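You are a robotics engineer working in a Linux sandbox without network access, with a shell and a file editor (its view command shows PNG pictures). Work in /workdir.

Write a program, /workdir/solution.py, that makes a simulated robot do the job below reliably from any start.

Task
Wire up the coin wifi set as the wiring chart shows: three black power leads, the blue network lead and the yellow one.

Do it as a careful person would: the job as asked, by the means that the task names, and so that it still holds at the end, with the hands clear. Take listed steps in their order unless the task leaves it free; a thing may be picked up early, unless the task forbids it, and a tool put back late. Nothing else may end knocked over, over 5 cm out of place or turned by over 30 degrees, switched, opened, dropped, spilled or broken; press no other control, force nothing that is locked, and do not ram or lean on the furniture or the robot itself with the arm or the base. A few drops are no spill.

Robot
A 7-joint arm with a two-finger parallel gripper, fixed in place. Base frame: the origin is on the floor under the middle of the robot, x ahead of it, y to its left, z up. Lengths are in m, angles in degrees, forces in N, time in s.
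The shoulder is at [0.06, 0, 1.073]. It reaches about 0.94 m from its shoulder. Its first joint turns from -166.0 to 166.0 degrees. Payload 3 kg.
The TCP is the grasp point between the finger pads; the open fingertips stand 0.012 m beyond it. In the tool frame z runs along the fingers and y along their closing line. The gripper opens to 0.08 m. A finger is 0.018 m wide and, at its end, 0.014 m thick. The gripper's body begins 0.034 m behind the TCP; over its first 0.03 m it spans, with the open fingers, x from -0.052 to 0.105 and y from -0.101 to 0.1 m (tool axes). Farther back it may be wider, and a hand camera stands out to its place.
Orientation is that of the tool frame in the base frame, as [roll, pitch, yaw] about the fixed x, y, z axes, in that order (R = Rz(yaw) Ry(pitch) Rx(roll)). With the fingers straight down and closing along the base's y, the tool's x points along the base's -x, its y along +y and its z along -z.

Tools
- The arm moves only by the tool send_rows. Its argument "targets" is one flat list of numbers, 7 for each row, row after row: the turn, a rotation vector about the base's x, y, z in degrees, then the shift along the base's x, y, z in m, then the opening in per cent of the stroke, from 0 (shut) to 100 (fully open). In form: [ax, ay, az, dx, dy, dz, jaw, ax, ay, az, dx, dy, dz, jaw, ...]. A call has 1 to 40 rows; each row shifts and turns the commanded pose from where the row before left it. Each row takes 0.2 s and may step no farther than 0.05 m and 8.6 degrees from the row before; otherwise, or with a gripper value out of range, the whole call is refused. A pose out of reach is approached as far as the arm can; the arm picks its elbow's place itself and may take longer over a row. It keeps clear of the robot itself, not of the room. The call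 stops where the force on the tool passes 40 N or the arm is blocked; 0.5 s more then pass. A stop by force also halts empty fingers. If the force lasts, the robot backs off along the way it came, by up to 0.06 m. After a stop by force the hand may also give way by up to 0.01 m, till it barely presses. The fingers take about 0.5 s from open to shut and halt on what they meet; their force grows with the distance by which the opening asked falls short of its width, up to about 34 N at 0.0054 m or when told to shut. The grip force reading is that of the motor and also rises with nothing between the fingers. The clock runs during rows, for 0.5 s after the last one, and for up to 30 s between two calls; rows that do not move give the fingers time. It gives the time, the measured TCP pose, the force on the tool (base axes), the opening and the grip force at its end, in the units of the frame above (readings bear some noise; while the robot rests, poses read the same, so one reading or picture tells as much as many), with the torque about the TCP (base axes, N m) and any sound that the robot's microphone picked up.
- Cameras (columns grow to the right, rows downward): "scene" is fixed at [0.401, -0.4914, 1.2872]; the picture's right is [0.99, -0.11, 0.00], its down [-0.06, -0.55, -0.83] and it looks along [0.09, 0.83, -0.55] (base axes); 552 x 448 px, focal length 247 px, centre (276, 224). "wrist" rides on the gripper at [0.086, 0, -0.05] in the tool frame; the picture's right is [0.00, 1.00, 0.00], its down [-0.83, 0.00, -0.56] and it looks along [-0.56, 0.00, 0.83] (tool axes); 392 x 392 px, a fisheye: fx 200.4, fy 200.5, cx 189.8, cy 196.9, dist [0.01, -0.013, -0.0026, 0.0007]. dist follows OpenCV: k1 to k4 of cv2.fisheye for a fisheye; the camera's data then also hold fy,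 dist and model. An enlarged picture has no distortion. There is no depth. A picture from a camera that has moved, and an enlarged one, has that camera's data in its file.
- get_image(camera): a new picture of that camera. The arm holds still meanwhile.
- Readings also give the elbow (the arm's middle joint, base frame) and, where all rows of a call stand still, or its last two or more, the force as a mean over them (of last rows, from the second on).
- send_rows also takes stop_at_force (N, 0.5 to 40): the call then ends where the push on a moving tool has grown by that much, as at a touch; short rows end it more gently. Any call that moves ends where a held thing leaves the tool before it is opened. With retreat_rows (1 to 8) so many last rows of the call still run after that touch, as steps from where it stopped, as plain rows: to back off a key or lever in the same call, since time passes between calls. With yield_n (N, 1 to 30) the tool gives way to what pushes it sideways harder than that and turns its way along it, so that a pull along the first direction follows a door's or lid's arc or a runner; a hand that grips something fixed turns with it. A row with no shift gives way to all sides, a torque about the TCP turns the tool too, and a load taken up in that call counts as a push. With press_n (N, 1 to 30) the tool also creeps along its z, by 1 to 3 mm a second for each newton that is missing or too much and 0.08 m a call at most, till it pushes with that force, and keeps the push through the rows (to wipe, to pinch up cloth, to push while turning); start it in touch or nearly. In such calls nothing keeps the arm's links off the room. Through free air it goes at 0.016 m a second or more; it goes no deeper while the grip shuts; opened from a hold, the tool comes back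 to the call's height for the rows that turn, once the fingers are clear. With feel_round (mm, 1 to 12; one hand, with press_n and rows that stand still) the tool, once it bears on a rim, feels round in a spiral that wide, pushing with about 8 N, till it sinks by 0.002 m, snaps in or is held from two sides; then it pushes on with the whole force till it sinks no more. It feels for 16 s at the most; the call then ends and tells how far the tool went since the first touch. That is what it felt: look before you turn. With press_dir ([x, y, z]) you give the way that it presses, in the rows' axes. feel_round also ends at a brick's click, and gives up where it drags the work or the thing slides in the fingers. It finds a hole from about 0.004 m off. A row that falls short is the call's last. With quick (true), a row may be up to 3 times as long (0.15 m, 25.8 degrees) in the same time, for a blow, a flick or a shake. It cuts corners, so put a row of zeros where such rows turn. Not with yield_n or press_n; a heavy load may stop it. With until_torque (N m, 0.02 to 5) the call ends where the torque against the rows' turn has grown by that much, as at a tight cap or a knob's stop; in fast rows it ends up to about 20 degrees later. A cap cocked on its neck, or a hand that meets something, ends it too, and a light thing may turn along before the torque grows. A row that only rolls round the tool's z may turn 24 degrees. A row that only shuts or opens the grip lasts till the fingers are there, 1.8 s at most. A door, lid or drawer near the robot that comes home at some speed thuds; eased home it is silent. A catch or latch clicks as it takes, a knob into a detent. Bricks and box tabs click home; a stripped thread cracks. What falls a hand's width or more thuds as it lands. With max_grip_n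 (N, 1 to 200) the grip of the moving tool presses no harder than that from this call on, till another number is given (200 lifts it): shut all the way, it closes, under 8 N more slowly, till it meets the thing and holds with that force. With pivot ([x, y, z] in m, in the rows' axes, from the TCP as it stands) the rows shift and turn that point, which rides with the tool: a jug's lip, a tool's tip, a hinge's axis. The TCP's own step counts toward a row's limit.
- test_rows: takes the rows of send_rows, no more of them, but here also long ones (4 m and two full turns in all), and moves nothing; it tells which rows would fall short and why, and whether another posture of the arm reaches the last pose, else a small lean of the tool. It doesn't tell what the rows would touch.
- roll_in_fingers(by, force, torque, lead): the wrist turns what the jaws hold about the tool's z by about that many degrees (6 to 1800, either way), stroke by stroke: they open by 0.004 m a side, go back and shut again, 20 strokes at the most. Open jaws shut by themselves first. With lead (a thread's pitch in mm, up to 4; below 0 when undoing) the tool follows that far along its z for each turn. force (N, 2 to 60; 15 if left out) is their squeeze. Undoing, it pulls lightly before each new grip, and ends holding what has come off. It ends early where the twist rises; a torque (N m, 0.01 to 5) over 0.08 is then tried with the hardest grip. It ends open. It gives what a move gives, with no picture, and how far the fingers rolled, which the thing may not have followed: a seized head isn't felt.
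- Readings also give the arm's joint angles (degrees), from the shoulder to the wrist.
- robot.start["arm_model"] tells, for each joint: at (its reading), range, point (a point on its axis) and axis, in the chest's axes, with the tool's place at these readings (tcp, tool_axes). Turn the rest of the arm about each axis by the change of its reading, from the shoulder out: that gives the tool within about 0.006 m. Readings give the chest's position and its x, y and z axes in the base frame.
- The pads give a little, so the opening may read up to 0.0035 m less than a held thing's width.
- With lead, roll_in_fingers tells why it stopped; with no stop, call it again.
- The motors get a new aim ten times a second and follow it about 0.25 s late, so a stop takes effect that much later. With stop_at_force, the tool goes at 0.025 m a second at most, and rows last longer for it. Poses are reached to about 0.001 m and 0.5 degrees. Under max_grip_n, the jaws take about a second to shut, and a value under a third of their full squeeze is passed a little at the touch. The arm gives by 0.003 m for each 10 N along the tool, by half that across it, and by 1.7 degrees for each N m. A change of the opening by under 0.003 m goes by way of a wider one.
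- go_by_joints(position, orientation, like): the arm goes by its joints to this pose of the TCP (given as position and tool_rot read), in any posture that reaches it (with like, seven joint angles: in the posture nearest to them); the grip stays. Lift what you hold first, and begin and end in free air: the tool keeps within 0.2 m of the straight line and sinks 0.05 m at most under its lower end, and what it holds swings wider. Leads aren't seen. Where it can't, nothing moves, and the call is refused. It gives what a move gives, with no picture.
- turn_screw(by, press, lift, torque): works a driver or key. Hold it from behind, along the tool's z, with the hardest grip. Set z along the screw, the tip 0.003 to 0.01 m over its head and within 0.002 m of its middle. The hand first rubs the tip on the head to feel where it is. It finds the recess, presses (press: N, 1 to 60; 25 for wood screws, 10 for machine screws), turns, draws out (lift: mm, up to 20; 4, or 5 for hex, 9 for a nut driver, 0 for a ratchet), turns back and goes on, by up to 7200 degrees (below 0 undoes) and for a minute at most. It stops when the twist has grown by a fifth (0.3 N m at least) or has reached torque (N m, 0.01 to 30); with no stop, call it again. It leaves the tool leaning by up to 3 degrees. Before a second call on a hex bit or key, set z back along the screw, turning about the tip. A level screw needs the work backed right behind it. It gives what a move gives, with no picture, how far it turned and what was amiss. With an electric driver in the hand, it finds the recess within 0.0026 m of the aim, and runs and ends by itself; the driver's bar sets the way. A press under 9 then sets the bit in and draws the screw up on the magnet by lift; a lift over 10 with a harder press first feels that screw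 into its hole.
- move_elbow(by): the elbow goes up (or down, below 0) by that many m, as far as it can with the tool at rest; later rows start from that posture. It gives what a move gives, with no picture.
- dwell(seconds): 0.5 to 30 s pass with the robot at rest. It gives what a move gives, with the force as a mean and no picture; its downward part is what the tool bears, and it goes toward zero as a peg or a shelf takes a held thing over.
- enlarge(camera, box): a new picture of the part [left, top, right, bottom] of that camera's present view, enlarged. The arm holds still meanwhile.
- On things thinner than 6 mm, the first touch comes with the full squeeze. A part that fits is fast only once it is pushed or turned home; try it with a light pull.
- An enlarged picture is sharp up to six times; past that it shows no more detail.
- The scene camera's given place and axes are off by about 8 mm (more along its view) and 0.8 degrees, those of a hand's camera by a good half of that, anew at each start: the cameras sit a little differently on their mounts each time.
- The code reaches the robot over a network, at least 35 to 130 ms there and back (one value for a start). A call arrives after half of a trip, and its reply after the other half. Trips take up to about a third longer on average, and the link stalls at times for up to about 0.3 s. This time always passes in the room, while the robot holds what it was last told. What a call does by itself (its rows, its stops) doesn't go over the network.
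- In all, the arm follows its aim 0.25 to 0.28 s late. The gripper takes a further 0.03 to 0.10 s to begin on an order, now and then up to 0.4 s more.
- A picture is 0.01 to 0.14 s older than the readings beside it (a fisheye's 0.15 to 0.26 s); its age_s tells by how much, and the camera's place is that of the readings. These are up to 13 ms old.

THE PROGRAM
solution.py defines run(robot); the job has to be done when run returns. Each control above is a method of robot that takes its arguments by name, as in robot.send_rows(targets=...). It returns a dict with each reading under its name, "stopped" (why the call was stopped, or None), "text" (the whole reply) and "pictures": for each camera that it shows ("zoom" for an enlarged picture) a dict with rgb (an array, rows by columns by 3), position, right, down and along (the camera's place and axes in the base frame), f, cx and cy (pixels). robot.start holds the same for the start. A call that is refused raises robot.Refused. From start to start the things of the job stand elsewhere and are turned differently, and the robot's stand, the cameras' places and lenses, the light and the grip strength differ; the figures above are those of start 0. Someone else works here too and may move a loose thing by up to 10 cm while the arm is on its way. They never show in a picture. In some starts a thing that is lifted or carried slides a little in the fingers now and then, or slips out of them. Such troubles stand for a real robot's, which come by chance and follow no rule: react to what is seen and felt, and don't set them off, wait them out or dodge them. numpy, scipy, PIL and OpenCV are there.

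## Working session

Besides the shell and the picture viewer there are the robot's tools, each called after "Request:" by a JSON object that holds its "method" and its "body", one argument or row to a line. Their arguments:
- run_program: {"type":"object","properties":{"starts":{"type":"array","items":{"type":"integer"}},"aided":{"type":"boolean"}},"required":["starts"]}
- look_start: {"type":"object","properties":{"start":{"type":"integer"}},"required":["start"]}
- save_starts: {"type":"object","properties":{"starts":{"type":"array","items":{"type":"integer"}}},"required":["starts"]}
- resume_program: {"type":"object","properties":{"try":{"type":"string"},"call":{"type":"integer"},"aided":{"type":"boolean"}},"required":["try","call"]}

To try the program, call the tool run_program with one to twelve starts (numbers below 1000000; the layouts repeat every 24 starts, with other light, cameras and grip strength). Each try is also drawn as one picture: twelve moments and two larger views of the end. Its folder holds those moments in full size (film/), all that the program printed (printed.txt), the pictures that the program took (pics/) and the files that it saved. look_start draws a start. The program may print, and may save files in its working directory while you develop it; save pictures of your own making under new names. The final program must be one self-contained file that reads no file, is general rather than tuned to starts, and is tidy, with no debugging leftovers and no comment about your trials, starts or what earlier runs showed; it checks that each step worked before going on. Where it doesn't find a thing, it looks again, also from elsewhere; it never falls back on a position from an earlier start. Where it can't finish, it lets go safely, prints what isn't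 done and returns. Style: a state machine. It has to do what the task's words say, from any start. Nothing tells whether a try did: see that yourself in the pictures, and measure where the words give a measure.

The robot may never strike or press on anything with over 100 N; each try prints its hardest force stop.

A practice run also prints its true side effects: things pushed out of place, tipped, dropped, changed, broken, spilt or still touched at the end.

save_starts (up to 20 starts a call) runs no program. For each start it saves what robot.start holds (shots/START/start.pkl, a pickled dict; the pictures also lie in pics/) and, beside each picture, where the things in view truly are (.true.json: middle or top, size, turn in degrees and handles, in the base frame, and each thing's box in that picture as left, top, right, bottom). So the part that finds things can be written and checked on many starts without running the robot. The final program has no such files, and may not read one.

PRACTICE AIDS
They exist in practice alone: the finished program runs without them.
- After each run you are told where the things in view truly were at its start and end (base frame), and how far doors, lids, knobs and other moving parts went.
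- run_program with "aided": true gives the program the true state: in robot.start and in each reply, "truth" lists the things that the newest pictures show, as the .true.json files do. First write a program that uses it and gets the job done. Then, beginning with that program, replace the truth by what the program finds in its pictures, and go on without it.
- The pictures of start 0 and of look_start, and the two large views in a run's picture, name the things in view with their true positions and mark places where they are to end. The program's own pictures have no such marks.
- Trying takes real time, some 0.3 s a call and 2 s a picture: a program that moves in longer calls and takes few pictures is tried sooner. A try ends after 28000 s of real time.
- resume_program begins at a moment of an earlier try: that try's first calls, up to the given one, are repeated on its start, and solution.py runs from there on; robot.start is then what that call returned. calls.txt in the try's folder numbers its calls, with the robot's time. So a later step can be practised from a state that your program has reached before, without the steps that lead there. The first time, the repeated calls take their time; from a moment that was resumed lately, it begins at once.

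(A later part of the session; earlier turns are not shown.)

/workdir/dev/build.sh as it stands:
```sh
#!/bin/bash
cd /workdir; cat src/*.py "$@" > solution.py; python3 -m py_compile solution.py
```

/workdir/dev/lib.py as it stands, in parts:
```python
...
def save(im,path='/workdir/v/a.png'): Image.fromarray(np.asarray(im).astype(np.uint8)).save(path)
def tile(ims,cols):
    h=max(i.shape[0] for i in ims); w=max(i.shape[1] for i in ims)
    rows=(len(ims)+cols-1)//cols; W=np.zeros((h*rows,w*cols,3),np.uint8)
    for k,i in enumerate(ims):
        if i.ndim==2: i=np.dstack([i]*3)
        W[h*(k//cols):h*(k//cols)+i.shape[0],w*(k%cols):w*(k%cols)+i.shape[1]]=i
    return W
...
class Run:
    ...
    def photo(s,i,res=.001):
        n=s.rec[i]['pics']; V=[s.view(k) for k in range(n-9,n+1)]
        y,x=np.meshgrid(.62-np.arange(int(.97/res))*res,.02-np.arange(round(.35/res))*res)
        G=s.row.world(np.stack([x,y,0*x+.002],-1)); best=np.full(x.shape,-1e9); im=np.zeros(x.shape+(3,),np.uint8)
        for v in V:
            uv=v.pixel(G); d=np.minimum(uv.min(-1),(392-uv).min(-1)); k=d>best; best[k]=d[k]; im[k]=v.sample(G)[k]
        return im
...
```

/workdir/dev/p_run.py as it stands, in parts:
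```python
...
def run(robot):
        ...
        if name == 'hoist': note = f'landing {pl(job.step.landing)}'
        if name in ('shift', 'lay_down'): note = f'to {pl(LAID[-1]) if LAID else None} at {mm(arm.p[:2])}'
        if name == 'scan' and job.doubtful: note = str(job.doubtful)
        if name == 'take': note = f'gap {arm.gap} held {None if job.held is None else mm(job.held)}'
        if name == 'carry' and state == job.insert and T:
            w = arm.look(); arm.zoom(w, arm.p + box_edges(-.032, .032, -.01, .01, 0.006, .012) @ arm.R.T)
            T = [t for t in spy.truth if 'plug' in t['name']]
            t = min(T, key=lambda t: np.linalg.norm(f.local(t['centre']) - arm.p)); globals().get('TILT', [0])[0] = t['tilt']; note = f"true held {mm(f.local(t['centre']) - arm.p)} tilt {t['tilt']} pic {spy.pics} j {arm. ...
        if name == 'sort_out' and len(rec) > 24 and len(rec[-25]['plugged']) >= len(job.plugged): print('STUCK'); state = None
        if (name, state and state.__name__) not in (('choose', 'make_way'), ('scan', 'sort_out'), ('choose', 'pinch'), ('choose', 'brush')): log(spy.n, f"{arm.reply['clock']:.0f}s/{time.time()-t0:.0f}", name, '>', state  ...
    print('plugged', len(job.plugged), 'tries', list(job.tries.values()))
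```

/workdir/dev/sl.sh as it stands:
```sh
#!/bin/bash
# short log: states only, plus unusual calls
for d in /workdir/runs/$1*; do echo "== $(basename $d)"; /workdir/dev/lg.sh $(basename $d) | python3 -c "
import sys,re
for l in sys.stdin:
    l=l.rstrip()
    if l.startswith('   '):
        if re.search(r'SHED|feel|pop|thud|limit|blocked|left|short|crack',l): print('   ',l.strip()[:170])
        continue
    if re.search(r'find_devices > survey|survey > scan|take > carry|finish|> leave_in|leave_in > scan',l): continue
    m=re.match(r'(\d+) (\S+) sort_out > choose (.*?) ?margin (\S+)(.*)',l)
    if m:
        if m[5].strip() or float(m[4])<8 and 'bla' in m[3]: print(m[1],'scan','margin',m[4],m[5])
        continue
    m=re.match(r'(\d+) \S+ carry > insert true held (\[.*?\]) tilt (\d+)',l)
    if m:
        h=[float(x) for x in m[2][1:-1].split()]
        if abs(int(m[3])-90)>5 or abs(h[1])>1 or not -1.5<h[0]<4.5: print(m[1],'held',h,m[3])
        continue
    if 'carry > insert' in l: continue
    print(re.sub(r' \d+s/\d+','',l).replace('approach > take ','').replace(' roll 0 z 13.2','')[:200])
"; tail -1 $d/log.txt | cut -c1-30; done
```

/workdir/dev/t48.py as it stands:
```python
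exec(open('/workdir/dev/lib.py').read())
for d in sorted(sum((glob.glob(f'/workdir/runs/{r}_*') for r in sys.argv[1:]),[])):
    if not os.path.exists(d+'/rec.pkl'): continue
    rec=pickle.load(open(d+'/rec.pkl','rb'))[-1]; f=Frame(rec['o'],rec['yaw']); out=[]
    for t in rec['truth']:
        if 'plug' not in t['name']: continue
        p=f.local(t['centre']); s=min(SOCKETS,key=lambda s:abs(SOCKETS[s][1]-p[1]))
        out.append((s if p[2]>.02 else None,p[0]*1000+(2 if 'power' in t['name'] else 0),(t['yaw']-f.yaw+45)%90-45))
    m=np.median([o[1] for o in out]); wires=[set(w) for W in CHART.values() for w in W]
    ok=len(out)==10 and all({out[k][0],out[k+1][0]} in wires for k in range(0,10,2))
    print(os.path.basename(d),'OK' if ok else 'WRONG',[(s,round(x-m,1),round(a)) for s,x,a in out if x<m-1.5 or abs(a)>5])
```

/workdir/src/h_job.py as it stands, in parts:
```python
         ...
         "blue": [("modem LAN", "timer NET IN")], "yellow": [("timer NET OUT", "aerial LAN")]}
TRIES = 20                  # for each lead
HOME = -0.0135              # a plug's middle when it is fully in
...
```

View /workdir/v/a.png

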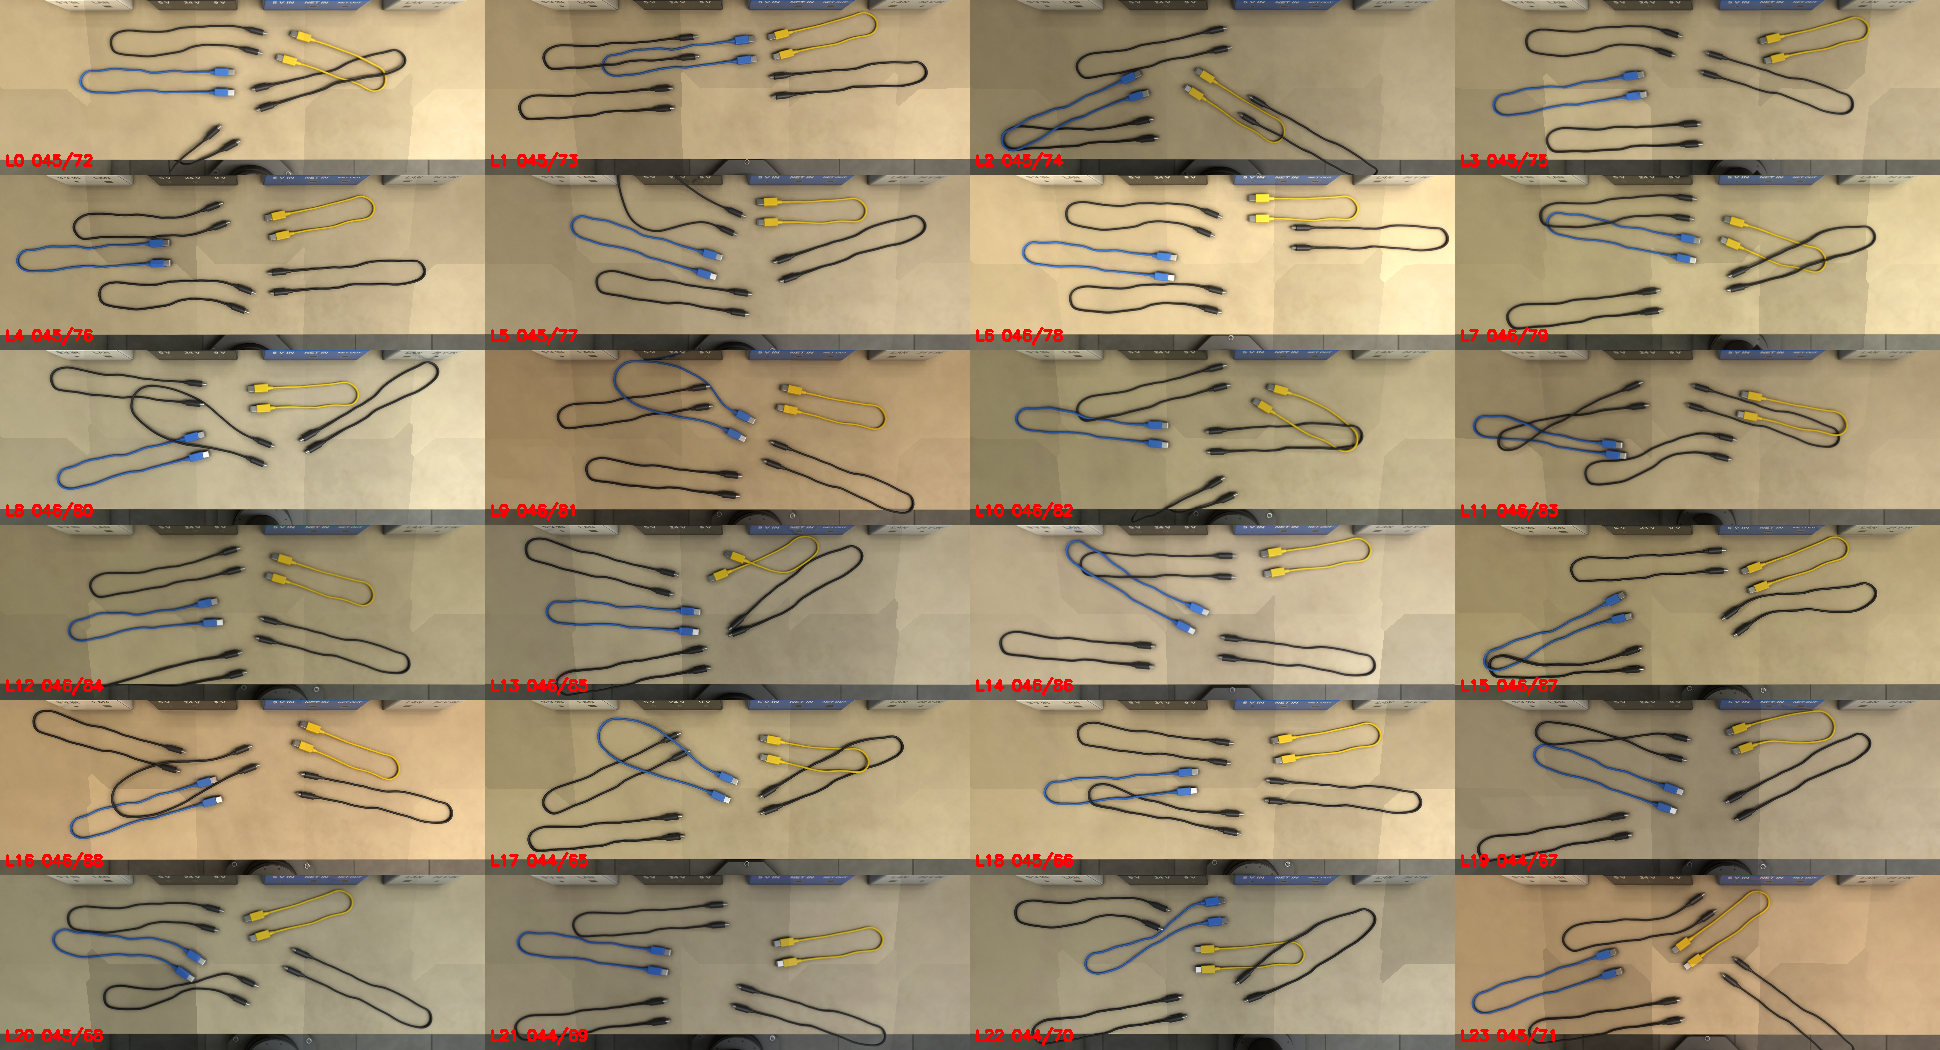

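```bash
cd /workdir && cat src/f_cables.py | sed -n 1,150p; cat dev/t58.py; for r in 035_start58 044_start65 045_start72 046_start79; do dev/sl.sh $r | cut -c1-150 | grep -v SHED | head -14; done
```

```text
# ---------------------------------------------------------------- following cables

CABLE_LENGTH = {"black": 0.555, "blue": 0.535, "yellow": 0.358}      # from boot to boot
PLUG_LENGTH = 0.048
STRIDE = 0.003


def cable_costs(sheet, colour, plugs):
    """What it costs to follow a cable across each spot: nothing on it, a little where it may be hidden."""
    own = cv2.GaussianBlur(sheet.ink[colour], (0, 0), 0.001 / sheet.res)
    cover = np.max([ink for name, ink in sheet.ink.items() if name != colour], axis=0)
    bodies = np.zeros(sheet.shape, np.float32)
    for plug in plugs:
        for part in plug.parts()[:2]:
            k = (sheet.flat(part) - sheet.lo) / sheet.res
            cv2.fillConvexPoly(bodies, cv2.convexHull(np.round(k[:, ::-1]).astype(np.int32)), 1)
    cover = cv2.dilate(np.maximum(cover, bodies), np.ones((3, 3)))
    return np.minimum(3 * ramp(own * (1 - bodies), 0.8, 0.0) ** 2, 3 - 2.4 * cover)


def follow(sheet, costs, colour, plug, others):
    """Follow the cable from a plug along all its likely ways.

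    Gives the best (cost, path) to each of the other plugs, the (cost, path) of ways that leave the picture,
    and the path as far as the cable shows clearly.
    """
    turns = np.radians([-28, -16, -8, -3, 0, 3, 8, 16, 28])
    bend = 1.5 * abs(turns) + 7 * turns ** 2
    mouths = np.array([sheet.flat(other.rear()) for other in others]).reshape(-1, 2)
    inward = np.radians([other.yaw for other in others])
    xy = sheet.flat(plug.rear()) + np.array([[0, 0], [1, 0], [-1, 0], [0, 1], [0, -1]]) * 0.0015
    way, cost = np.full(5, np.radians(plug.yaw + 180)), np.zeros(5)
    trail, joins, exits, clearest = [], {}, {}, (np.inf,)

    def path(step, k):
        points = []
        for places, parents in trail[step::-1]:
            points.append(places[k])
            k = parents[k]
        return np.array(points[::-1])

    for step in range(int(1.2 * CABLE_LENGTH[colour] / STRIDE)):
        parent = np.repeat(np.arange(len(way)), len(turns))
        way, cost = (way[:, None] + turns).ravel(), (cost[:, None] + bend).ravel()
        xy = xy[parent] + STRIDE * np.c_[np.cos(way), np.sin(way)]
        k = tuple(np.clip(np.round((xy - sheet.lo) / sheet.res).astype(int), 0, np.array(sheet.shape) - 1).T)
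        cost = cost + costs[k]
        order = np.argsort(cost)
        order = order[cost[order] < cost.min() + 14]
        cells = np.floor(np.c_[xy / 0.0012, way % (2 * np.pi) / 0.14])[order] @ [1e7, 1e3, 1]
        keep = order[np.sort(np.unique(cells, return_index=True)[1])][:900]
        gone = (sheet.seen[k] == 0)[keep] | (xy[keep] < sheet.lo).any(1) | (xy[keep] > sheet.place(sheet.shape)).any(1)
        xy, way, cost = xy[keep], way[keep], cost[keep]
        trail.append((xy, parent[keep]))
        if step * STRIDE < CABLE_LENGTH[colour]:
            clearest = min(clearest, (cost[0] - 0.4 * step, step, 0))
        for i in np.flatnonzero(gone)[:20]:
            spot = tuple(np.round(xy[i] / 0.01))
            if cost[i] < exits.get(spot, (np.inf,))[0]:
                exits[spot] = cost[i], step, i
        miss = np.linalg.norm(xy[:, None] - mouths, axis=2)
        total = cost[:, None] + (miss / 0.003) ** 2 + 14 * (1 - np.cos(way[:, None] - inward))
        total += min((((step + 1) * STRIDE - CABLE_LENGTH[colour]) / 0.014) ** 2, 12)
        for j, i in enumerate(total.argmin(0)):
            if miss[i, j] < 0.006 and total[i, j] < joins.get(j, (np.inf,))[0]:
                joins[j] = total[i, j], step, i
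        cost = np.where(gone, np.inf, cost)
        if cost.min() > 90:
            break
    return ({j: (c, path(step, i)) for j, (c, step, i) in joins.items()},
            [(c, path(step, i)) for c, step, i in sorted(exits.values())[:6]], path(*clearest[1:]))


def course(sheet, plug, mate, plugs):
    """Points along a lead from a plug's tip on. Where that plug wasn't found, the lead is followed from its mate."""
    start = plug or mate
    joins, _, path = follow(sheet, cable_costs(sheet, start.colour, plugs), start.colour, start, [mate] if plug and mate else [])
    if joins and joins[0][0] < 45:
        path = joins[0][1]
    elif plug and len(path) > 7:
        ways = unit(path[3:] - path[:-3])
        path = path[:3 + np.r_[(ways[3:] * ways[:-3]).sum(1) < 0.78, True].argmax()]
    if plug:
        way, unseen = heading(plug.yaw)[:2], 0.0
    else:
        path = path[::-1]
        way, unseen = unit(path[0] - path[:6][-1]), CABLE_LENGTH[mate.colour] - len(path) * STRIDE
    return np.vstack([path[0] + np.arange(PLUG_LENGTH + unseen, 0, -STRIDE)[:, None] * way, path])


def link_costs(sheet, ends, plugs):
    """For each two black plugs, how unlikely it looks that one cable joins them."""
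    costs, links = cable_costs(sheet, "black", plugs), np.full((6, 6), 32.0)
    traced = [follow(sheet, costs, "black", end, ends) for end in ends]
    for i, j in itertools.combinations(range(len(ends)), 2):
        ways = [50.0] + [traced[a][0][b][0] for a, b in ((i, j), (j, i)) if b in traced[a][0]]
        for (cost_a, a), (cost_b, b) in itertools.product(traced[i][1], traced[j][1]):
            apart = np.linalg.norm(a[-1] - b[-1])
            if apart > 0.003 and (len(a) + len(b)) * STRIDE + apart < CABLE_LENGTH["black"] + 0.02:
                ways.append(cost_a + cost_b + 14 + 20 * apart)
        links[i, j] = links[j, i] = min(ways)
    return links


class Pairing:
    """Which of the six black plugs share a lead, judged from the cables and from how the plugs have moved."""

    ORDERS = np.array(list(itertools.permutations(range(6))))
    WAYS = np.array([m for m in ORDERS if (m[m] == range(6)).all() and (m != range(6)).all()])

    def __init__(self):
        self.ends, self.handled, self.cost = None, [], np.zeros(len(self.WAYS))

    def moved(self, plug, now):
        """The hand has taken this plug and left it as now (None: nobody knows where)."""
        for i, end in enumerate(self.ends or ()):
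            if plug and end is plug:
                self.ends[i] = now
                self.handled.append(i)

    def update(self, sheet, plugs):
        """Match the plugs with those of the last look; where that leaves a doubt, follow the cables."""
        found = [plug for plug in plugs if plug.colour == "black"]
        ends = (found + [None] * 6)[:6]

        def apart(old, new):
            return np.array([[a.offset(b) if a and b else np.nan for b in new] for a in old])

        if self.ends is None:
            beside = np.nan_to_num(np.clip((apart(ends, ends) - 0.05) / 0.015, 0, 5), nan=3)
            cost = beside[range(6), self.WAYS].sum(1) / 2
        else:
            lost, fixed = np.moveaxis([[(bool(a) != bool(b), a in plugs and a is not b) for b in ends] for a in self.ends], 2, 0)
            to_lose = np.array([[min(end.p[0] - TABLE_EDGE, 0.15) if end and end.p[0] < -0.2 else 0.15] for end in self.ends])
            surprise = np.log1p((np.nan_to_num(apart(self.ends, ends)) + to_lose.clip(0.01) * lost) / 0.003) + 10 * fixed
            cost = np.full(len(self.WAYS), np.inf)
            same = (self.WAYS[:, self.ORDERS][:, None] == self.ORDERS[:, self.WAYS].swapaxes(0, 1)).all(3)
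            for k, way in enumerate(self.WAYS):
                move = surprise * np.where(np.isin(way, self.handled), 2.4, 3.8)[:, None]     # a handled plug drags its mate
                total = self.cost[k] + move[range(6), self.ORDERS].sum(1)
                cost = np.minimum(cost, np.where(same[:, k], total, np.inf).min(1))
        if np.sort(cost)[1] < cost.min() + 12:
            seen = link_costs(sheet, found, plugs)[range(6), self.WAYS].sum(1) / 2
            cost = cost + 0.5 * np.maximum(seen - seen.min() - 3, 0)
        self.ends, self.handled, self.cost = ends, [], np.minimum(cost - cost.min(), 25)

    def pairs(self):
        return [(self.ends[i], self.ends[j]) for i, j in enumerate(self.WAYS[self.cost.argmin()]) if i < j]
exec(open('/workdir/dev/lib.py').read())
r=Run(sys.argv[1]); ims=[]
for i in map(int,sys.argv[2:]):
    sh=r.sheet(i); ims+= [cv2.resize(r.photo(i,.001),(970,350)), cv2.resize(draw(sh,r.loose(i,sh),show(sh))[::-1,::-1],(1100,315))]
save(tile(ims,2))
== 035_start58
48 bla(-275,106,-67|0.73) -> hub 5 V cost 0.0  roll 0 z 13.6
96 pinch > shift bla(-208,112,-86|0.73) s 18 at [-212.3  155.9] gap 0.0037
102 shift > scan to bla(-240,80,-95|-0.56) at [-234.6  123. ]
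119 bla(-240,77,-97|0.74) -> timer 5 V cost 0.0  roll 0 z 13.6
158 bla(-55,122,-76|0.83) -> modem 9 V cost 2.6  roll 8 z 16.8
167 take > hoist gap 0.0107 held [  2.3   0.  -10.7]
174 hoist > carry landing bla(-240,60,-104|-5.03)
203 scan margin 25.0  SIDE [[-93.3, 34.4]]
215 pinch > shift bla(-206,98,-88|0.75) s 75 at [-208.  197.] gap 0.0037
223 shift > scan to bla(-240,70,-106|-1.74) at [-213.8  163.3]
240 bla(-219,85,-59|0.72) -> hub 9 V cost 0.0  roll 0 z 13.6
278 bla(-141,129,99|0.69) -> aerial 24 V cost 2.4  roll 0 z 16.6
334 pinch > scan bla(-193,223,85|0.48) s 18 at [-196.5  180.1] gap 0.08
== 044_start65
57 pinch > scan bla(-91,232,-65|0.69) s 84 at [-136.   333.7] gap 0.0801
81 pinch > shift bla(-91,232,-66|0.69) s 108 at [-146.4  352.9] gap 0.0036
87 shift > scan to bla(-170,300,-86|-1.44) at [-181.1  431.3]
104 bla(-196,297,-90|0.83) -> hub 5 V cost 2.3  roll 0 z 16.6
114 take > hoist gap 0.0103 held [  2.2   0.  -11. ]
122 hoist > carry landing bla(-160,-180,-93|-4.38)
154 bla(-212,248,-88|0.80) -> modem 9 V cost 0.7  PITCH 13 roll 0 z 15.3
197 bla(-255,248,-84|0.82) -> hub 9 V cost 0.0  roll 0 z 13.6
237 yel(-99,45,77|1.01) -> None cost 1.5  roll -4 z 15.5
250 take > lay_down gap 0.014 held [ 1.8  0.  -9.6]
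255 lay_down > scan to yel(-240,20,122|-2.83) at [-240.8   20.2]
278 pinch > shift bla(-175,-110,-102|0.47) s 162 at [-140.6   73.4] gap 0.0035
285 shift > scan to bla(-240,-100,-106|-3.50) at [-188.1   79.6]
== 045_start72
48 bla(-269,160,-62|0.74) -> modem 9 V cost 0.0  roll 0 z 13.6
    66 send {press: 18, feel: 4} [-17.4 449.1  33.7] F [-0.6  0.4  0. ] 0.0109 stopped in row 10: sank  snap
88 bla(-199,180,-79|0.80) -> hub 9 V cost 0.0  roll 0 z 13.6
126 bla(-80,118,-104|0.82) -> hub 5 V cost 1.8  roll 4 z 16.4
173 bla(-47,92,-50|0.79) -> timer 5 V cost 2.1  roll 4 z 17.2
208 bla(-192,88,108|0.82) -> aerial 24 V cost 0.0  roll 0 z 13.6
245 bla(-154,97,104|0.78) -> hub 24 V cost 0.0  roll 0 z 13.6
280 scan margin 15.8  SIDE [[-54.9, 87.3]]
284 blu(-123,177,-90|0.96) -> modem LAN cost 2.2  roll 0 z 16.6
308 held [5.2, -0.8, -10.8] 90
332 blu(-166,170,-69|0.88) -> timer NET IN cost 0.0  roll 0 z 13.6
372 yel(-52,29,5|1.01) -> timer NET OUT cost 2.5  roll 0 z 16.6
395 held [7.8, 0.6, -14.5] 91
== 046_start79
48 bla(-65,165,-98|0.82) -> hub 5 V cost 2.9  roll 8 z 16.8
58 take > hoist gap 0.0107 held [  1.9   0.  -10.4]
66 hoist > carry landing bla(-170,-220,-93|-3.79)
98 bla(-212,233,-83|0.78) -> modem 9 V cost 0.3  roll 0 z 13.6
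138 bla(-253,234,-85|0.74) -> hub 9 V cost 0.5  roll 0 z 13.6
180 bla(-219,-114,-102|0.69) -> timer 5 V cost 0.0  roll 0 z 13.6
    201 send {press: 18, feel: 4} [-14.7  60.2  32.2] F [-0.1  0.   0.2] 0.0109 stopped in row 10: sank  snap
223 approach > choose bla(-173,55,115|0.70) -> aerial 24 V cost 2.9  roll 0 z 16.6
233 pinch > shift bla(-204,56,105|0.81) s 18 at [-193.2   11.1] gap 0.0035
239 shift > scan to bla(-240,20,119|-0.38) at [-219.   -15.5]
256 bla(-242,24,119|0.74) -> aerial 24 V cost 0.0  roll 0 z 13.6
296 bla(-169,56,109|0.66) -> hub 24 V cost 2.4  roll 0 z 16.6
320 held [-4.0, 0.1, -11.6] 90
```

```bash
cd /workdir && sed -i 's/^TRIES = 20                  #/TRIES = 36                  #/' src/h_job.py && grep -n "^TRIES" src/h_job.py && sed -i 's/len(rec) > 24 and len(rec\[-25\]/len(rec) > 39 and len(rec[-40]/' dev/p_run.py && dev/build.sh dev/p_run.py
```

```text
8:TRIES = 36                  # for each lead
```

Request:
{"method": "run_program", "body": {
  "starts": [106,130,154,178,202,96,120,89,113,137,90,91],
  "aided": true
}}

```text
start 106: the program ran to its end; ended at 774 s after 579 calls; force stops 0; side effects: none; picture: runs/047_start106/film.png
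truly, at the start (base frame, m): power lead middle [0.261, 0.566, 0.743]; power plug middle [0.388, 0.467, 0.746], turned -121.0 degrees; power plug middle [0.41, 0.5, 0.746], turned -121.0 degrees; power lead middle [0.426, 0.288, 0.744]; power plug middle [0.293, 0.38, 0.746], turned 47.0 degrees; power plug middle [0.321, 0.412, 0.746], turned 50.0 degrees; power lead middle [0.114, 0.374, 0.697]; power plug middle [0.243, 0.301, 0.746], turned 69.0 degrees; power plug middle [0.247, 0.34, 0.746], turned 75.0 degrees; blue network lead middle [0.136, 0.614, 0.743]; blue network plug middle [0.219, 0.477, 0.746], turned -142.0 degrees; blue network plug middle [0.246, 0.503, 0.746], turned -137.0 degrees; yellow network lead middle [0.479, 0.273, 0.744]; yellow network plug middle [0.422, 0.378, 0.746], turned 13.0 degrees; yellow network plug middle [0.468, 0.38, 0.746], turned 29.0 degrees
truly, at the end (base frame, m): power lead middle [0.196, 0.564, 0.752]; power plug middle [0.185, 0.729, 0.766], turned -45.0 degrees; power plug middle [0.379, 0.534, 0.765], turned -44.0 degrees; power lead middle [0.449, 0.35, 0.761]; power plug middle [0.667, 0.246, 0.766], turned -46.0 degrees; power plug middle [0.344, 0.57, 0.766], turned -43.0 degrees; power lead middle [0.294, 0.435, 0.75]; power plug middle [0.309, 0.605, 0.766], turned 134.0 degrees; power plug middle [0.46, 0.454, 0.766], turned -45.0 degrees; blue network lead middle [0.288, 0.498, 0.755]; blue network plug middle [0.504, 0.412, 0.766], turned -45.0 degrees; blue network plug middle [0.228, 0.688, 0.766], turned -45.0 degrees; yellow network lead middle [0.467, 0.34, 0.752]; yellow network plug middle [0.465, 0.454, 0.747], turned 82.0 degrees; yellow network plug middle [0.499, 0.411, 0.748],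 turned 15.0 degrees
Not done: the yellow lead from timer NET OUT to aerial LAN.
plugged 8 tries [3, 3, 5, 2, 0]

start 130: the program ran to its end; ended at 1135 s after 835 calls; force stops 0; side effects: none; picture: runs/047_start130/film.png
truly, at the start (base frame, m): power lead middle [0.261, 0.566, 0.743]; power plug middle [0.388, 0.467, 0.746], turned -121.0 degrees; power plug middle [0.41, 0.5, 0.746], turned -121.0 degrees; power lead middle [0.426, 0.288, 0.744]; power plug middle [0.293, 0.38, 0.746], turned 47.0 degrees; power plug middle [0.321, 0.412, 0.746], turned 50.0 degrees; power lead middle [0.114, 0.374, 0.697]; power plug middle [0.243, 0.301, 0.746], turned 69.0 degrees; power plug middle [0.247, 0.34, 0.746], turned 75.0 degrees; blue network lead middle [0.136, 0.614, 0.743]; blue network plug middle [0.219, 0.477, 0.746], turned -142.0 degrees; blue network plug middle [0.246, 0.503, 0.746], turned -137.0 degrees; yellow network lead middle [0.479, 0.273, 0.744]; yellow network plug middle [0.422, 0.378, 0.746], turned 13.0 degrees; yellow network plug middle [0.468, 0.38, 0.746], turned 29.0 degrees
truly, at the end (base frame, m): power lead middle [0.189, 0.531, 0.755]; power plug middle [0.185, 0.729, 0.766], turned -45.0 degrees; power plug middle [0.379, 0.535, 0.766], turned -48.0 degrees; power lead middle [0.446, 0.351, 0.756]; power plug middle [0.344, 0.569, 0.766], turned -42.0 degrees; power plug middle [0.666, 0.247, 0.766], turned -49.0 degrees; power lead middle [0.361, 0.412, 0.75]; power plug middle [0.309, 0.605, 0.766], turned 135.0 degrees; power plug middle [0.461, 0.452, 0.766], turned -42.0 degrees; blue network lead middle [0.316, 0.456, 0.769]; blue network plug middle [0.504, 0.411, 0.767], turned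 -43.0 degrees; blue network plug middle [0.228, 0.686, 0.766], turned -41.0 degrees; yellow network lead middle [0.499, 0.283, 0.761]; yellow network plug middle [0.629, 0.287, 0.766], turned 135.0 degrees; yellow network plug middle [0.546, 0.37, 0.765], turned 135.0 degrees
plugged 10 tries [3, 2, 3, 2, 9]

start 154: the program ran to its end; ended at 2869 s after 2296 calls; force stops 2, the hardest at 46 N; side effects: none; picture: runs/047_start154/film.png
truly, at the start (base frame, m): power lead middle [0.261, 0.566, 0.743]; power plug middle [0.388, 0.467, 0.746], turned -121.0 degrees; power plug middle [0.41, 0.5, 0.746], turned -121.0 degrees; power lead middle [0.426, 0.288, 0.744]; power plug middle [0.293, 0.38, 0.746], turned 47.0 degrees; power plug middle [0.321, 0.412, 0.746], turned 50.0 degrees; power lead middle [0.114, 0.374, 0.697]; power plug middle [0.243, 0.301, 0.746], turned 69.0 degrees; power plug middle [0.247, 0.34, 0.746], turned 75.0 degrees; blue network lead middle [0.136, 0.614, 0.743]; blue network plug middle [0.219, 0.477, 0.746], turned -142.0 degrees; blue network plug middle [0.246, 0.503, 0.746], turned -137.0 degrees; yellow network lead middle [0.479, 0.273, 0.744]; yellow network plug middle [0.422, 0.378, 0.746], turned 13.0 degrees; yellow network plug middle [0.468, 0.38, 0.746], turned 29.0 degrees
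truly, at the end (base frame, m): power lead middle [0.177, 0.547, 0.754]; power plug middle [0.185, 0.729, 0.766], turned -46.0 degrees; power plug middle [0.379, 0.535, 0.767], turned 133.0 degrees; power lead middle [0.484, 0.38, 0.761]; power plug middle [0.344, 0.57, 0.766], turned -44.0 degrees; power plug middle [0.667, 0.246, 0.766], turned -46.0 degrees; power lead middle [0.337, 0.405, 0.751]; power plug middle [0.308, 0.605, 0.766], turned 133.0 degrees; power plug middle [0.46, 0.453, 0.766], turned -45.0 degrees; blue network lead middle [0.315, 0.496, 0.775]; blue network plug middle [0.504, 0.412, 0.766], turned -46.0 degrees; blue network plug middle [0.229, 0.687, 0.766], turned -42.0 degrees; yellow network lead middle [0.505, 0.368, 0.76]; yellow network plug middle [0.537, 0.351, 0.746], turned 158.0 degrees; yellow network plug middle [0.546, 0.368, 0.766], turned 137.0 degrees
Not done: the yellow lead from timer NET OUT to aerial LAN.
plugged 9 tries [9, 2, 3, 2, 36]

start 178: the program ran to its end; ended at 593 s after 485 calls; force stops 0; side effects: none; picture: runs/047_start178/film.png
truly, at the start (base frame, m): power lead middle [0.261, 0.566, 0.743]; power plug middle [0.387, 0.467, 0.746], turned -121.0 degrees; power plug middle [0.41, 0.5, 0.746], turned -121.0 degrees; power lead middle [0.426, 0.289, 0.744]; power plug middle [0.293, 0.38, 0.746], turned 47.0 degrees; power plug middle [0.32, 0.412, 0.746], turned 50.0 degrees; power lead middle [0.113, 0.374, 0.697]; power plug middle [0.243, 0.301, 0.746], turned 69.0 degrees; power plug middle [0.247, 0.34, 0.746], turned 75.0 degrees; blue network lead middle [0.135, 0.614, 0.743]; blue network plug middle [0.219, 0.477, 0.746], turned -142.0 degrees; blue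 network plug middle [0.245, 0.503, 0.746], turned -137.0 degrees; yellow network lead middle [0.478, 0.273, 0.744]; yellow network plug middle [0.422, 0.378, 0.746], turned 13.0 degrees; yellow network plug middle [0.467, 0.38, 0.746], turned 29.0 degrees
truly, at the end (base frame, m): power lead middle [0.186, 0.595, 0.753]; power plug middle [0.184, 0.729, 0.765], turned -46.0 degrees; power plug middle [0.379, 0.535, 0.766], turned -44.0 degrees; power lead middle [0.448, 0.35, 0.763]; power plug middle [0.667, 0.247, 0.766], turned -47.0 degrees; power plug middle [0.344, 0.57, 0.766], turned -43.0 degrees; power lead middle [0.297, 0.435, 0.751]; power plug middle [0.308, 0.605, 0.765], turned 133.0 degrees; power plug middle [0.46, 0.454, 0.766], turned -45.0 degrees; blue network lead middle [0.292, 0.499, 0.757]; blue network plug middle [0.504, 0.412, 0.766], turned -45.0 degrees; blue network plug middle [0.228, 0.688, 0.766], turned -45.0 degrees; yellow network lead middle [0.466, 0.344, 0.754]; yellow network plug middle [0.463, 0.456, 0.747], turned 171.0 degrees; yellow network plug middle [0.492, 0.419, 0.748], turned 13.0 degrees
Not done: the yellow lead from timer NET OUT to aerial LAN.
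plugged 8 tries [4, 2, 3, 2, 0]

start 202: the program ran to its end; ended at 638 s after 524 calls; force stops 0; side effects: none; picture: runs/047_start202/film.png
truly, at the start (base frame, m): power lead middle [0.261, 0.566, 0.743]; power lead middle [0.426, 0.289, 0.744]; power lead middle [0.113, 0.374, 0.697]; blue network lead middle [0.135, 0.614, 0.743]; blue network plug middle [0.219, 0.477, 0.746], turned -142.0 degrees; blue network plug middle [0.245, 0.503, 0.746], turned -137.0 degrees; yellow network lead middle [0.478, 0.273, 0.744]; yellow network plug middle [0.422, 0.378, 0.746], turned 13.0 degrees; yellow network plug middle [0.467, 0.38, 0.746], turned 29.0 degrees
truly, at the end (base frame, m): power lead middle [0.196, 0.588, 0.751]; power plug middle [0.184, 0.729, 0.766], turned -45.0 degrees; power plug middle [0.379, 0.535, 0.766], turned -45.0 degrees; power lead middle [0.449, 0.349, 0.761]; power plug middle [0.667, 0.247, 0.766], turned -46.0 degrees; power plug middle [0.344, 0.569, 0.766], turned -42.0 degrees; power lead middle [0.286, 0.432, 0.75]; power plug middle [0.308, 0.606, 0.766], turned 135.0 degrees; power plug middle [0.46, 0.454, 0.766], turned -46.0 degrees; blue network lead middle [0.301, 0.489, 0.757]; blue network plug middle [0.504, 0.412, 0.766], turned -45.0 degrees; blue network plug middle [0.228, 0.688, 0.766], turned -45.0 degrees; yellow network lead middle [0.468, 0.341, 0.753]; yellow network plug middle [0.466, 0.453, 0.747], turned 163.0 degrees; yellow network plug middle [0.496, 0.414, 0.748], turned 12.0 degrees
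Not done: the yellow lead from timer NET OUT to aerial LAN.
plugged 8 tries [4, 2, 3, 2, 0]

start 96: the program ran to its end; ended at 674 s after 537 calls; force stops 0; side effects: none; picture: runs/047_start96/film.png
truly, at the start (base frame, m): power lead middle [0.35, 0.571, 0.742]; power plug middle [0.443, 0.447, 0.746], turned -149.0 degrees; power lead middle [0.535, 0.286, 0.744]; power lead middle [0.151, 0.391, 0.68]; power plug middle [0.28, 0.343, 0.746], turned 73.0 degrees; power plug middle [0.273, 0.386, 0.746], turned 86.0 degrees; blue network lead middle [0.248, 0.556, 0.742]; blue network plug middle [0.343, 0.429, 0.746], turned -136.0 degrees; blue network plug middle [0.372, 0.457, 0.746], turned -136.0 degrees; yellow network lead middle [0.555, 0.287, 0.744]; yellow network plug middle [0.481, 0.381, 0.746], turned 29.0 degrees; yellow network plug middle [0.534, 0.394, 0.746], turned 28.0 degrees
truly, at the end (base frame, m): power lead middle [0.35, 0.479, 0.766]; power plug middle [0.379, 0.605, 0.766], turned -45.0 degrees; power plug middle [0.531, 0.454, 0.765], turned 133.0 degrees; power lead middle [0.514, 0.348, 0.76]; power plug middle [0.738, 0.247, 0.766], turned -46.0 degrees; power plug middle [0.414, 0.57, 0.766], turned -45.0 degrees; power lead middle [0.268, 0.548, 0.752]; power plug middle [0.255, 0.729, 0.766], turned 135.0 degrees; power plug middle [0.449, 0.535, 0.766], turned -46.0 degrees; blue network lead middle [0.388, 0.478, 0.768]; blue network plug middle [0.574, 0.412, 0.766], turned -45.0 degrees; blue network plug middle [0.299, 0.688, 0.766], turned -45.0 degrees; yellow network lead middle [0.599, 0.283, 0.757]; yellow network plug middle [0.7, 0.287, 0.766], turned -45.0 degrees; yellow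 network plug middle [0.617, 0.37, 0.766], turned -45.0 degrees
plugged 10 tries [2, 3, 2, 2, 3]

start 120: the program ran to its end; ended at 761 s after 608 calls; force stops 0; side effects: none; picture: runs/047_start120/film.png
truly, at the start (base frame, m): power lead middle [0.35, 0.571, 0.742]; power plug middle [0.443, 0.447, 0.746], turned -149.0 degrees; power plug middle [0.477, 0.467, 0.746], turned -149.0 degrees; power lead middle [0.536, 0.285, 0.744]; power plug middle [0.385, 0.346, 0.746], turned 63.0 degrees; power plug middle [0.406, 0.38, 0.746], turned 58.0 degrees; power lead middle [0.151, 0.391, 0.68]; power plug middle [0.28, 0.343, 0.746], turned 73.0 degrees; power plug middle [0.273, 0.386, 0.746], turned 86.0 degrees; blue network lead middle [0.248, 0.555, 0.742]; blue network plug middle [0.344, 0.429, 0.746], turned -136.0 degrees; blue network plug middle [0.372, 0.457, 0.746], turned -136.0 degrees; yellow network lead middle [0.555, 0.286, 0.744]; yellow network plug middle [0.481, 0.381, 0.746], turned 29.0 degrees; yellow network plug middle [0.534, 0.394, 0.746], turned 28.0 degrees
truly, at the end (base frame, m): power lead middle [0.35, 0.487, 0.763]; power plug middle [0.379, 0.605, 0.766], turned -45.0 degrees; power plug middle [0.531, 0.454, 0.766], turned 134.0 degrees; power lead middle [0.518, 0.351, 0.755]; power plug middle [0.738, 0.246, 0.766], turned -45.0 degrees; power plug middle [0.415, 0.57, 0.766], turned -44.0 degrees; power lead middle [0.268, 0.548, 0.751]; power plug middle [0.255, 0.729, 0.766], turned 135.0 degrees; power plug middle [0.45, 0.535, 0.766], turned -46.0 degrees; blue network lead middle [0.371, 0.478, 0.759]; blue network plug middle [0.575, 0.412, 0.766], turned -45.0 degrees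; blue network plug middle [0.299, 0.688, 0.766], turned -45.0 degrees; yellow network lead middle [0.64, 0.276, 0.751]; yellow network plug middle [0.7, 0.287, 0.766], turned -45.0 degrees; yellow network plug middle [0.617, 0.37, 0.766], turned -45.0 degrees
plugged 10 tries [2, 3, 2, 3, 4]

start 89: the program ran to its end; ended at 845 s after 630 calls; force stops 0; side effects: none; picture: runs/047_start89/film.png
truly, at the start (base frame, m): power lead middle [0.212, 0.665, 0.742]; power plug middle [0.355, 0.59, 0.746], turned -110.0 degrees; power plug middle [0.369, 0.628, 0.746], turned -110.0 degrees; power lead middle [0.569, 0.346, 0.743]; power plug middle [0.407, 0.386, 0.746], turned 65.0 degrees; power plug middle [0.43, 0.414, 0.746], turned 77.0 degrees; power lead middle [0.12, 0.601, 0.742]; power plug middle [0.232, 0.484, 0.746], turned -129.0 degrees; power plug middle [0.257, 0.515, 0.746], turned -129.0 degrees; blue network lead middle [0.322, 0.631, 0.746]; blue network plug middle [0.354, 0.478, 0.746], turned -158.0 degrees; blue network plug middle [0.391, 0.492, 0.746], turned -158.0 degrees; yellow network lead middle [0.56, 0.378, 0.745]; yellow network plug middle [0.48, 0.454, 0.746], turned 32.0 degrees; yellow network plug middle [0.507, 0.481, 0.746], turned 34.0 degrees
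truly, at the end (base frame, m): power lead middle [0.391, 0.517, 0.75]; power plug middle [0.379, 0.676, 0.766], turned -45.0 degrees; power plug middle [0.531, 0.524, 0.766], turned -45.0 degrees; power lead middle [0.53, 0.43, 0.758]; power plug middle [0.415, 0.641, 0.766], turned -44.0 degrees; power plug middle [0.738, 0.317, 0.766], turned -46.0 degrees; power lead middle [0.248, 0.604, 0.749]; power plug middle [0.45, 0.605, 0.766], turned -45.0 degrees; power plug middle [0.255, 0.8, 0.766], turned -45.0 degrees; blue network lead middle [0.376, 0.563, 0.755]; blue network plug middle [0.299, 0.759, 0.766], turned -45.0 degrees; blue network plug middle [0.575, 0.483, 0.766], turned -45.0 degrees; yellow network lead middle [0.58, 0.325, 0.752]; yellow network plug middle [0.617, 0.44, 0.766], turned -45.0 degrees; yellow network plug middle [0.7, 0.358, 0.766], turned -45.0 degrees
plugged 10 tries [5, 2, 4, 2, 2]

start 113: the program ran to its end; ended at 636 s after 501 calls; force stops 0; side effects: none; picture: runs/047_start113/film.png
truly, at the start (base frame, m): power lead middle [0.211, 0.665, 0.742]; power lead middle [0.569, 0.346, 0.743]; power lead middle [0.12, 0.601, 0.742]; power plug middle [0.232, 0.484, 0.746], turned -129.0 degrees; power plug middle [0.257, 0.515, 0.746], turned -129.0 degrees; blue network lead middle [0.321, 0.631, 0.746]; blue network plug middle [0.353, 0.478, 0.746], turned -158.0 degrees; blue network plug middle [0.391, 0.493, 0.746], turned -158.0 degrees; yellow network lead middle [0.56, 0.378, 0.745]; yellow network plug middle [0.48, 0.454, 0.746], turned 32.0 degrees; yellow network plug middle [0.507, 0.481, 0.746], turned 34.0 degrees
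truly, at the end (base frame, m): power lead middle [0.355, 0.516, 0.749]; power plug middle [0.379, 0.676, 0.765], turned -45.0 degrees; power plug middle [0.531, 0.524, 0.766], turned -45.0 degrees; power lead middle [0.531, 0.414, 0.76]; power plug middle [0.738, 0.317, 0.766], turned -46.0 degrees; power plug middle [0.414, 0.641, 0.766], turned -44.0 degrees; power lead middle [0.247, 0.61, 0.75]; power plug middle [0.45, 0.606, 0.766], turned -45.0 degrees; power plug middle [0.255, 0.8, 0.765], turned -45.0 degrees; blue network lead middle [0.378, 0.568, 0.76]; blue network plug middle [0.575, 0.483, 0.767], turned -45.0 degrees; blue network plug middle [0.299, 0.759, 0.766], turned -45.0 degrees; yellow network lead middle [0.549, 0.383, 0.756]; yellow network plug middle [0.49, 0.477, 0.748], turned -43.0 degrees; yellow network plug middle [0.52, 0.485, 0.748], turned 98.0 degrees
Not done: the yellow lead from timer NET OUT to aerial LAN.
plugged 8 tries [3, 2, 3, 2, 0]

start 137: the program ran to its end; ended at 830 s after 635 calls; force stops 0; side effects: none; picture: runs/047_start137/film.png
truly, at the start (base frame, m): power lead middle [0.212, 0.665, 0.742]; power plug middle [0.355, 0.59, 0.746], turned -110.0 degrees; power lead middle [0.569, 0.346, 0.743]; power lead middle [0.12, 0.601, 0.742]; power plug middle [0.232, 0.484, 0.746], turned -129.0 degrees; power plug middle [0.257, 0.515, 0.746], turned -129.0 degrees; blue network lead middle [0.322, 0.631, 0.746]; blue network plug middle [0.354, 0.478, 0.746], turned -158.0 degrees; blue network plug middle [0.391, 0.492, 0.746], turned -158.0 degrees; yellow network lead middle [0.56, 0.378, 0.745]; yellow network plug middle [0.48, 0.454, 0.746], turned 32.0 degrees;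 yellow network plug middle [0.507, 0.481, 0.746], turned 34.0 degrees
truly, at the end (base frame, m): power lead middle [0.382, 0.505, 0.754]; power plug middle [0.379, 0.676, 0.766], turned -45.0 degrees; power plug middle [0.531, 0.524, 0.766], turned -44.0 degrees; power lead middle [0.527, 0.42, 0.756]; power plug middle [0.415, 0.641, 0.766], turned 135.0 degrees; power plug middle [0.738, 0.317, 0.765], turned -45.0 degrees; power lead middle [0.249, 0.602, 0.75]; power plug middle [0.45, 0.606, 0.766], turned -45.0 degrees; power plug middle [0.255, 0.8, 0.766], turned -45.0 degrees; blue network lead middle [0.367, 0.555, 0.762]; blue network plug middle [0.299, 0.759, 0.766], turned -45.0 degrees; blue network plug middle [0.575, 0.483, 0.766], turned -45.0 degrees; yellow network lead middle [0.58, 0.325, 0.752]; yellow network plug middle [0.617, 0.44, 0.766], turned -45.0 degrees; yellow network plug middle [0.7, 0.358, 0.766], turned -45.0 degrees
plugged 10 tries [4, 2, 4, 2, 2]

start 90: the program ran to its end; ended at 702 s after 545 calls; force stops 0; side effects: none; picture: runs/047_start90/film.png
truly, at the start (base frame, m): power lead middle [0.201, 0.644, 0.742]; power plug middle [0.282, 0.504, 0.746], turned -142.0 degrees; power plug middle [0.314, 0.528, 0.746], turned -142.0 degrees; power lead middle [0.425, 0.262, 0.742]; power plug middle [0.306, 0.37, 0.746], turned 41.0 degrees; power plug middle [0.336, 0.396, 0.746], turned 41.0 degrees; power lead middle [0.123, 0.534, 0.743]; power plug middle [0.199, 0.391, 0.746], turned -146.0 degrees; power plug middle [0.227, 0.414, 0.746], turned -138.0 degrees; blue network lead middle [0.087, 0.625, 0.743]; blue network plug middle [0.193, 0.511, 0.746], turned -130.0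 degrees; blue network plug middle [0.221, 0.536, 0.746], turned -131.0 degrees; yellow network lead middle [0.484, 0.365, 0.743]; yellow network plug middle [0.381, 0.414, 0.746], turned 55.0 degrees; yellow network plug middle [0.404, 0.446, 0.746], turned 55.0 degrees
truly, at the end (base frame, m): power lead middle [0.128, 0.633, 0.753]; power plug middle [0.308, 0.606, 0.766], turned -46.0 degrees; power plug middle [0.114, 0.8, 0.766], turned -45.0 degrees; power lead middle [0.365, 0.41, 0.749]; power plug middle [0.273, 0.641, 0.765], turned -44.0 degrees; power plug middle [0.596, 0.317, 0.765], turned -46.0 degrees; power lead middle [0.264, 0.507, 0.756]; power plug middle [0.389, 0.524, 0.765], turned -45.0 degrees; power plug middle [0.238, 0.676, 0.766], turned -44.0 degrees; blue network lead middle [0.237, 0.565, 0.756]; blue network plug middle [0.433, 0.483, 0.766], turned -45.0 degrees; blue network plug middle [0.158, 0.758, 0.766], turned -43.0 degrees; yellow network lead middle [0.438, 0.325, 0.751]; yellow network plug middle [0.475, 0.441, 0.765], turned -45.0 degrees; yellow network plug middle [0.559, 0.358, 0.766], turned -45.0 degrees
plugged 10 tries [2, 2, 2, 4, 2]

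start 91: the program ran to its end; ended at 630 s after 523 calls; force stops 0; side effects: none; picture: runs/047_start91/film.png
truly, at the start (base frame, m): power lead middle [0.205, 0.652, 0.743]; power plug middle [0.282, 0.515, 0.746], turned -148.0 degrees; power plug middle [0.317, 0.537, 0.746], turned -148.0 degrees; power lead middle [0.457, 0.309, 0.742]; power plug middle [0.298, 0.338, 0.746], turned 73.0 degrees; power plug middle [0.31, 0.376, 0.746], turned 73.0 degrees; power lead middle [-0.025, 0.589, 0.742]; power plug middle [0.095, 0.481, 0.746], turned -125.0 degrees; power plug middle [0.118, 0.514, 0.746], turned -125.0 degrees; blue network lead middle [0.147, 0.611, 0.742]; blue network plug middle [0.197, 0.46, 0.746], turned -154.0 degrees; blue network plug middle [0.233, 0.478, 0.746], turned -154.0 degrees; yellow network lead middle [0.494, 0.388, 0.743]; yellow network plug middle [0.393, 0.432, 0.746], turned 64.0 degrees; yellow network plug middle [0.411, 0.468, 0.746], turned 64.0 degrees
truly, at the end (base frame, m): power lead middle [0.261, 0.538, 0.749]; power plug middle [0.273, 0.64, 0.765], turned -44.0 degrees; power plug middle [0.425, 0.489, 0.766], turned -46.0 degrees; power lead middle [0.425, 0.394, 0.754]; power plug middle [0.632, 0.282, 0.766], turned -45.0 degrees; power plug middle [0.308, 0.605, 0.766], turned 136.0 degrees; power lead middle [0.14, 0.571, 0.749]; power plug middle [0.344, 0.57, 0.766], turned -45.0 degrees; power plug middle [0.149, 0.765, 0.766], turned -45.0 degrees; blue network lead middle [0.253, 0.507, 0.753]; blue network plug middle [0.468, 0.448, 0.766], turned -45.0 degrees; blue network plug middle [0.193, 0.724, 0.766], turned -45.0 degrees; yellow network lead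 middle [0.47, 0.294, 0.752]; yellow network plug middle [0.511, 0.405, 0.766], turned -45.0 degrees; yellow network plug middle [0.594, 0.323, 0.766], turned -45.0 degrees
plugged 10 tries [2, 2, 3, 2, 3]
```

```bash
cd /workdir && python3 dev/t48.py 047; cat > dev/t82.py <<'E'
exec(open('/workdir/dev/lib.py').read())
ims=[]
for n in sys.argv[1:]:
    r=Run(n)
    k=[i for i,x in enumerate(r.rec) if any('24' in s for s in x['plugged'])]
    j=[i for i,x in enumerate(r.rec) if sum('24' in s for s in x['plugged'])==2]
    for i in (k[0]-1,k[0],j[0]-1 if j[0]-1>k[0] else j[0],len(r.rec)-1):
        im=r.photo(i,.00125)[:,250:].copy(); cv2.putText(im,n[4:]+' '+str(r.rec[i]['call']),(5,270),0,.5,(255,0,0),2); ims.append(im)
save(tile(ims,4))
E
python3 dev/t82.py 047_start106 047_start178 047_start154 047_start113 047_start89 047_start96 && echo ok
```

```text
047_start106 WRONG [(None, np.float64(1.8), 37), (None, np.float64(-4.5), -30)]
047_start113 WRONG [(None, np.float64(-64.3), 2), (None, np.float64(-37.5), -37)]
047_start120 OK []
047_start130 OK []
047_start137 OK []
047_start154 WRONG [(None, np.float64(-19.8), 23)]
047_start178 WRONG [(None, np.float64(1.8), 36), (None, np.float64(-3.8), -32)]
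047_start202 WRONG [(None, np.float64(1.8), 28), (None, np.float64(-4.5), -33)]
047_start89 OK []
047_start90 OK []
047_start91 OK []
047_start96 OK []
ok
```

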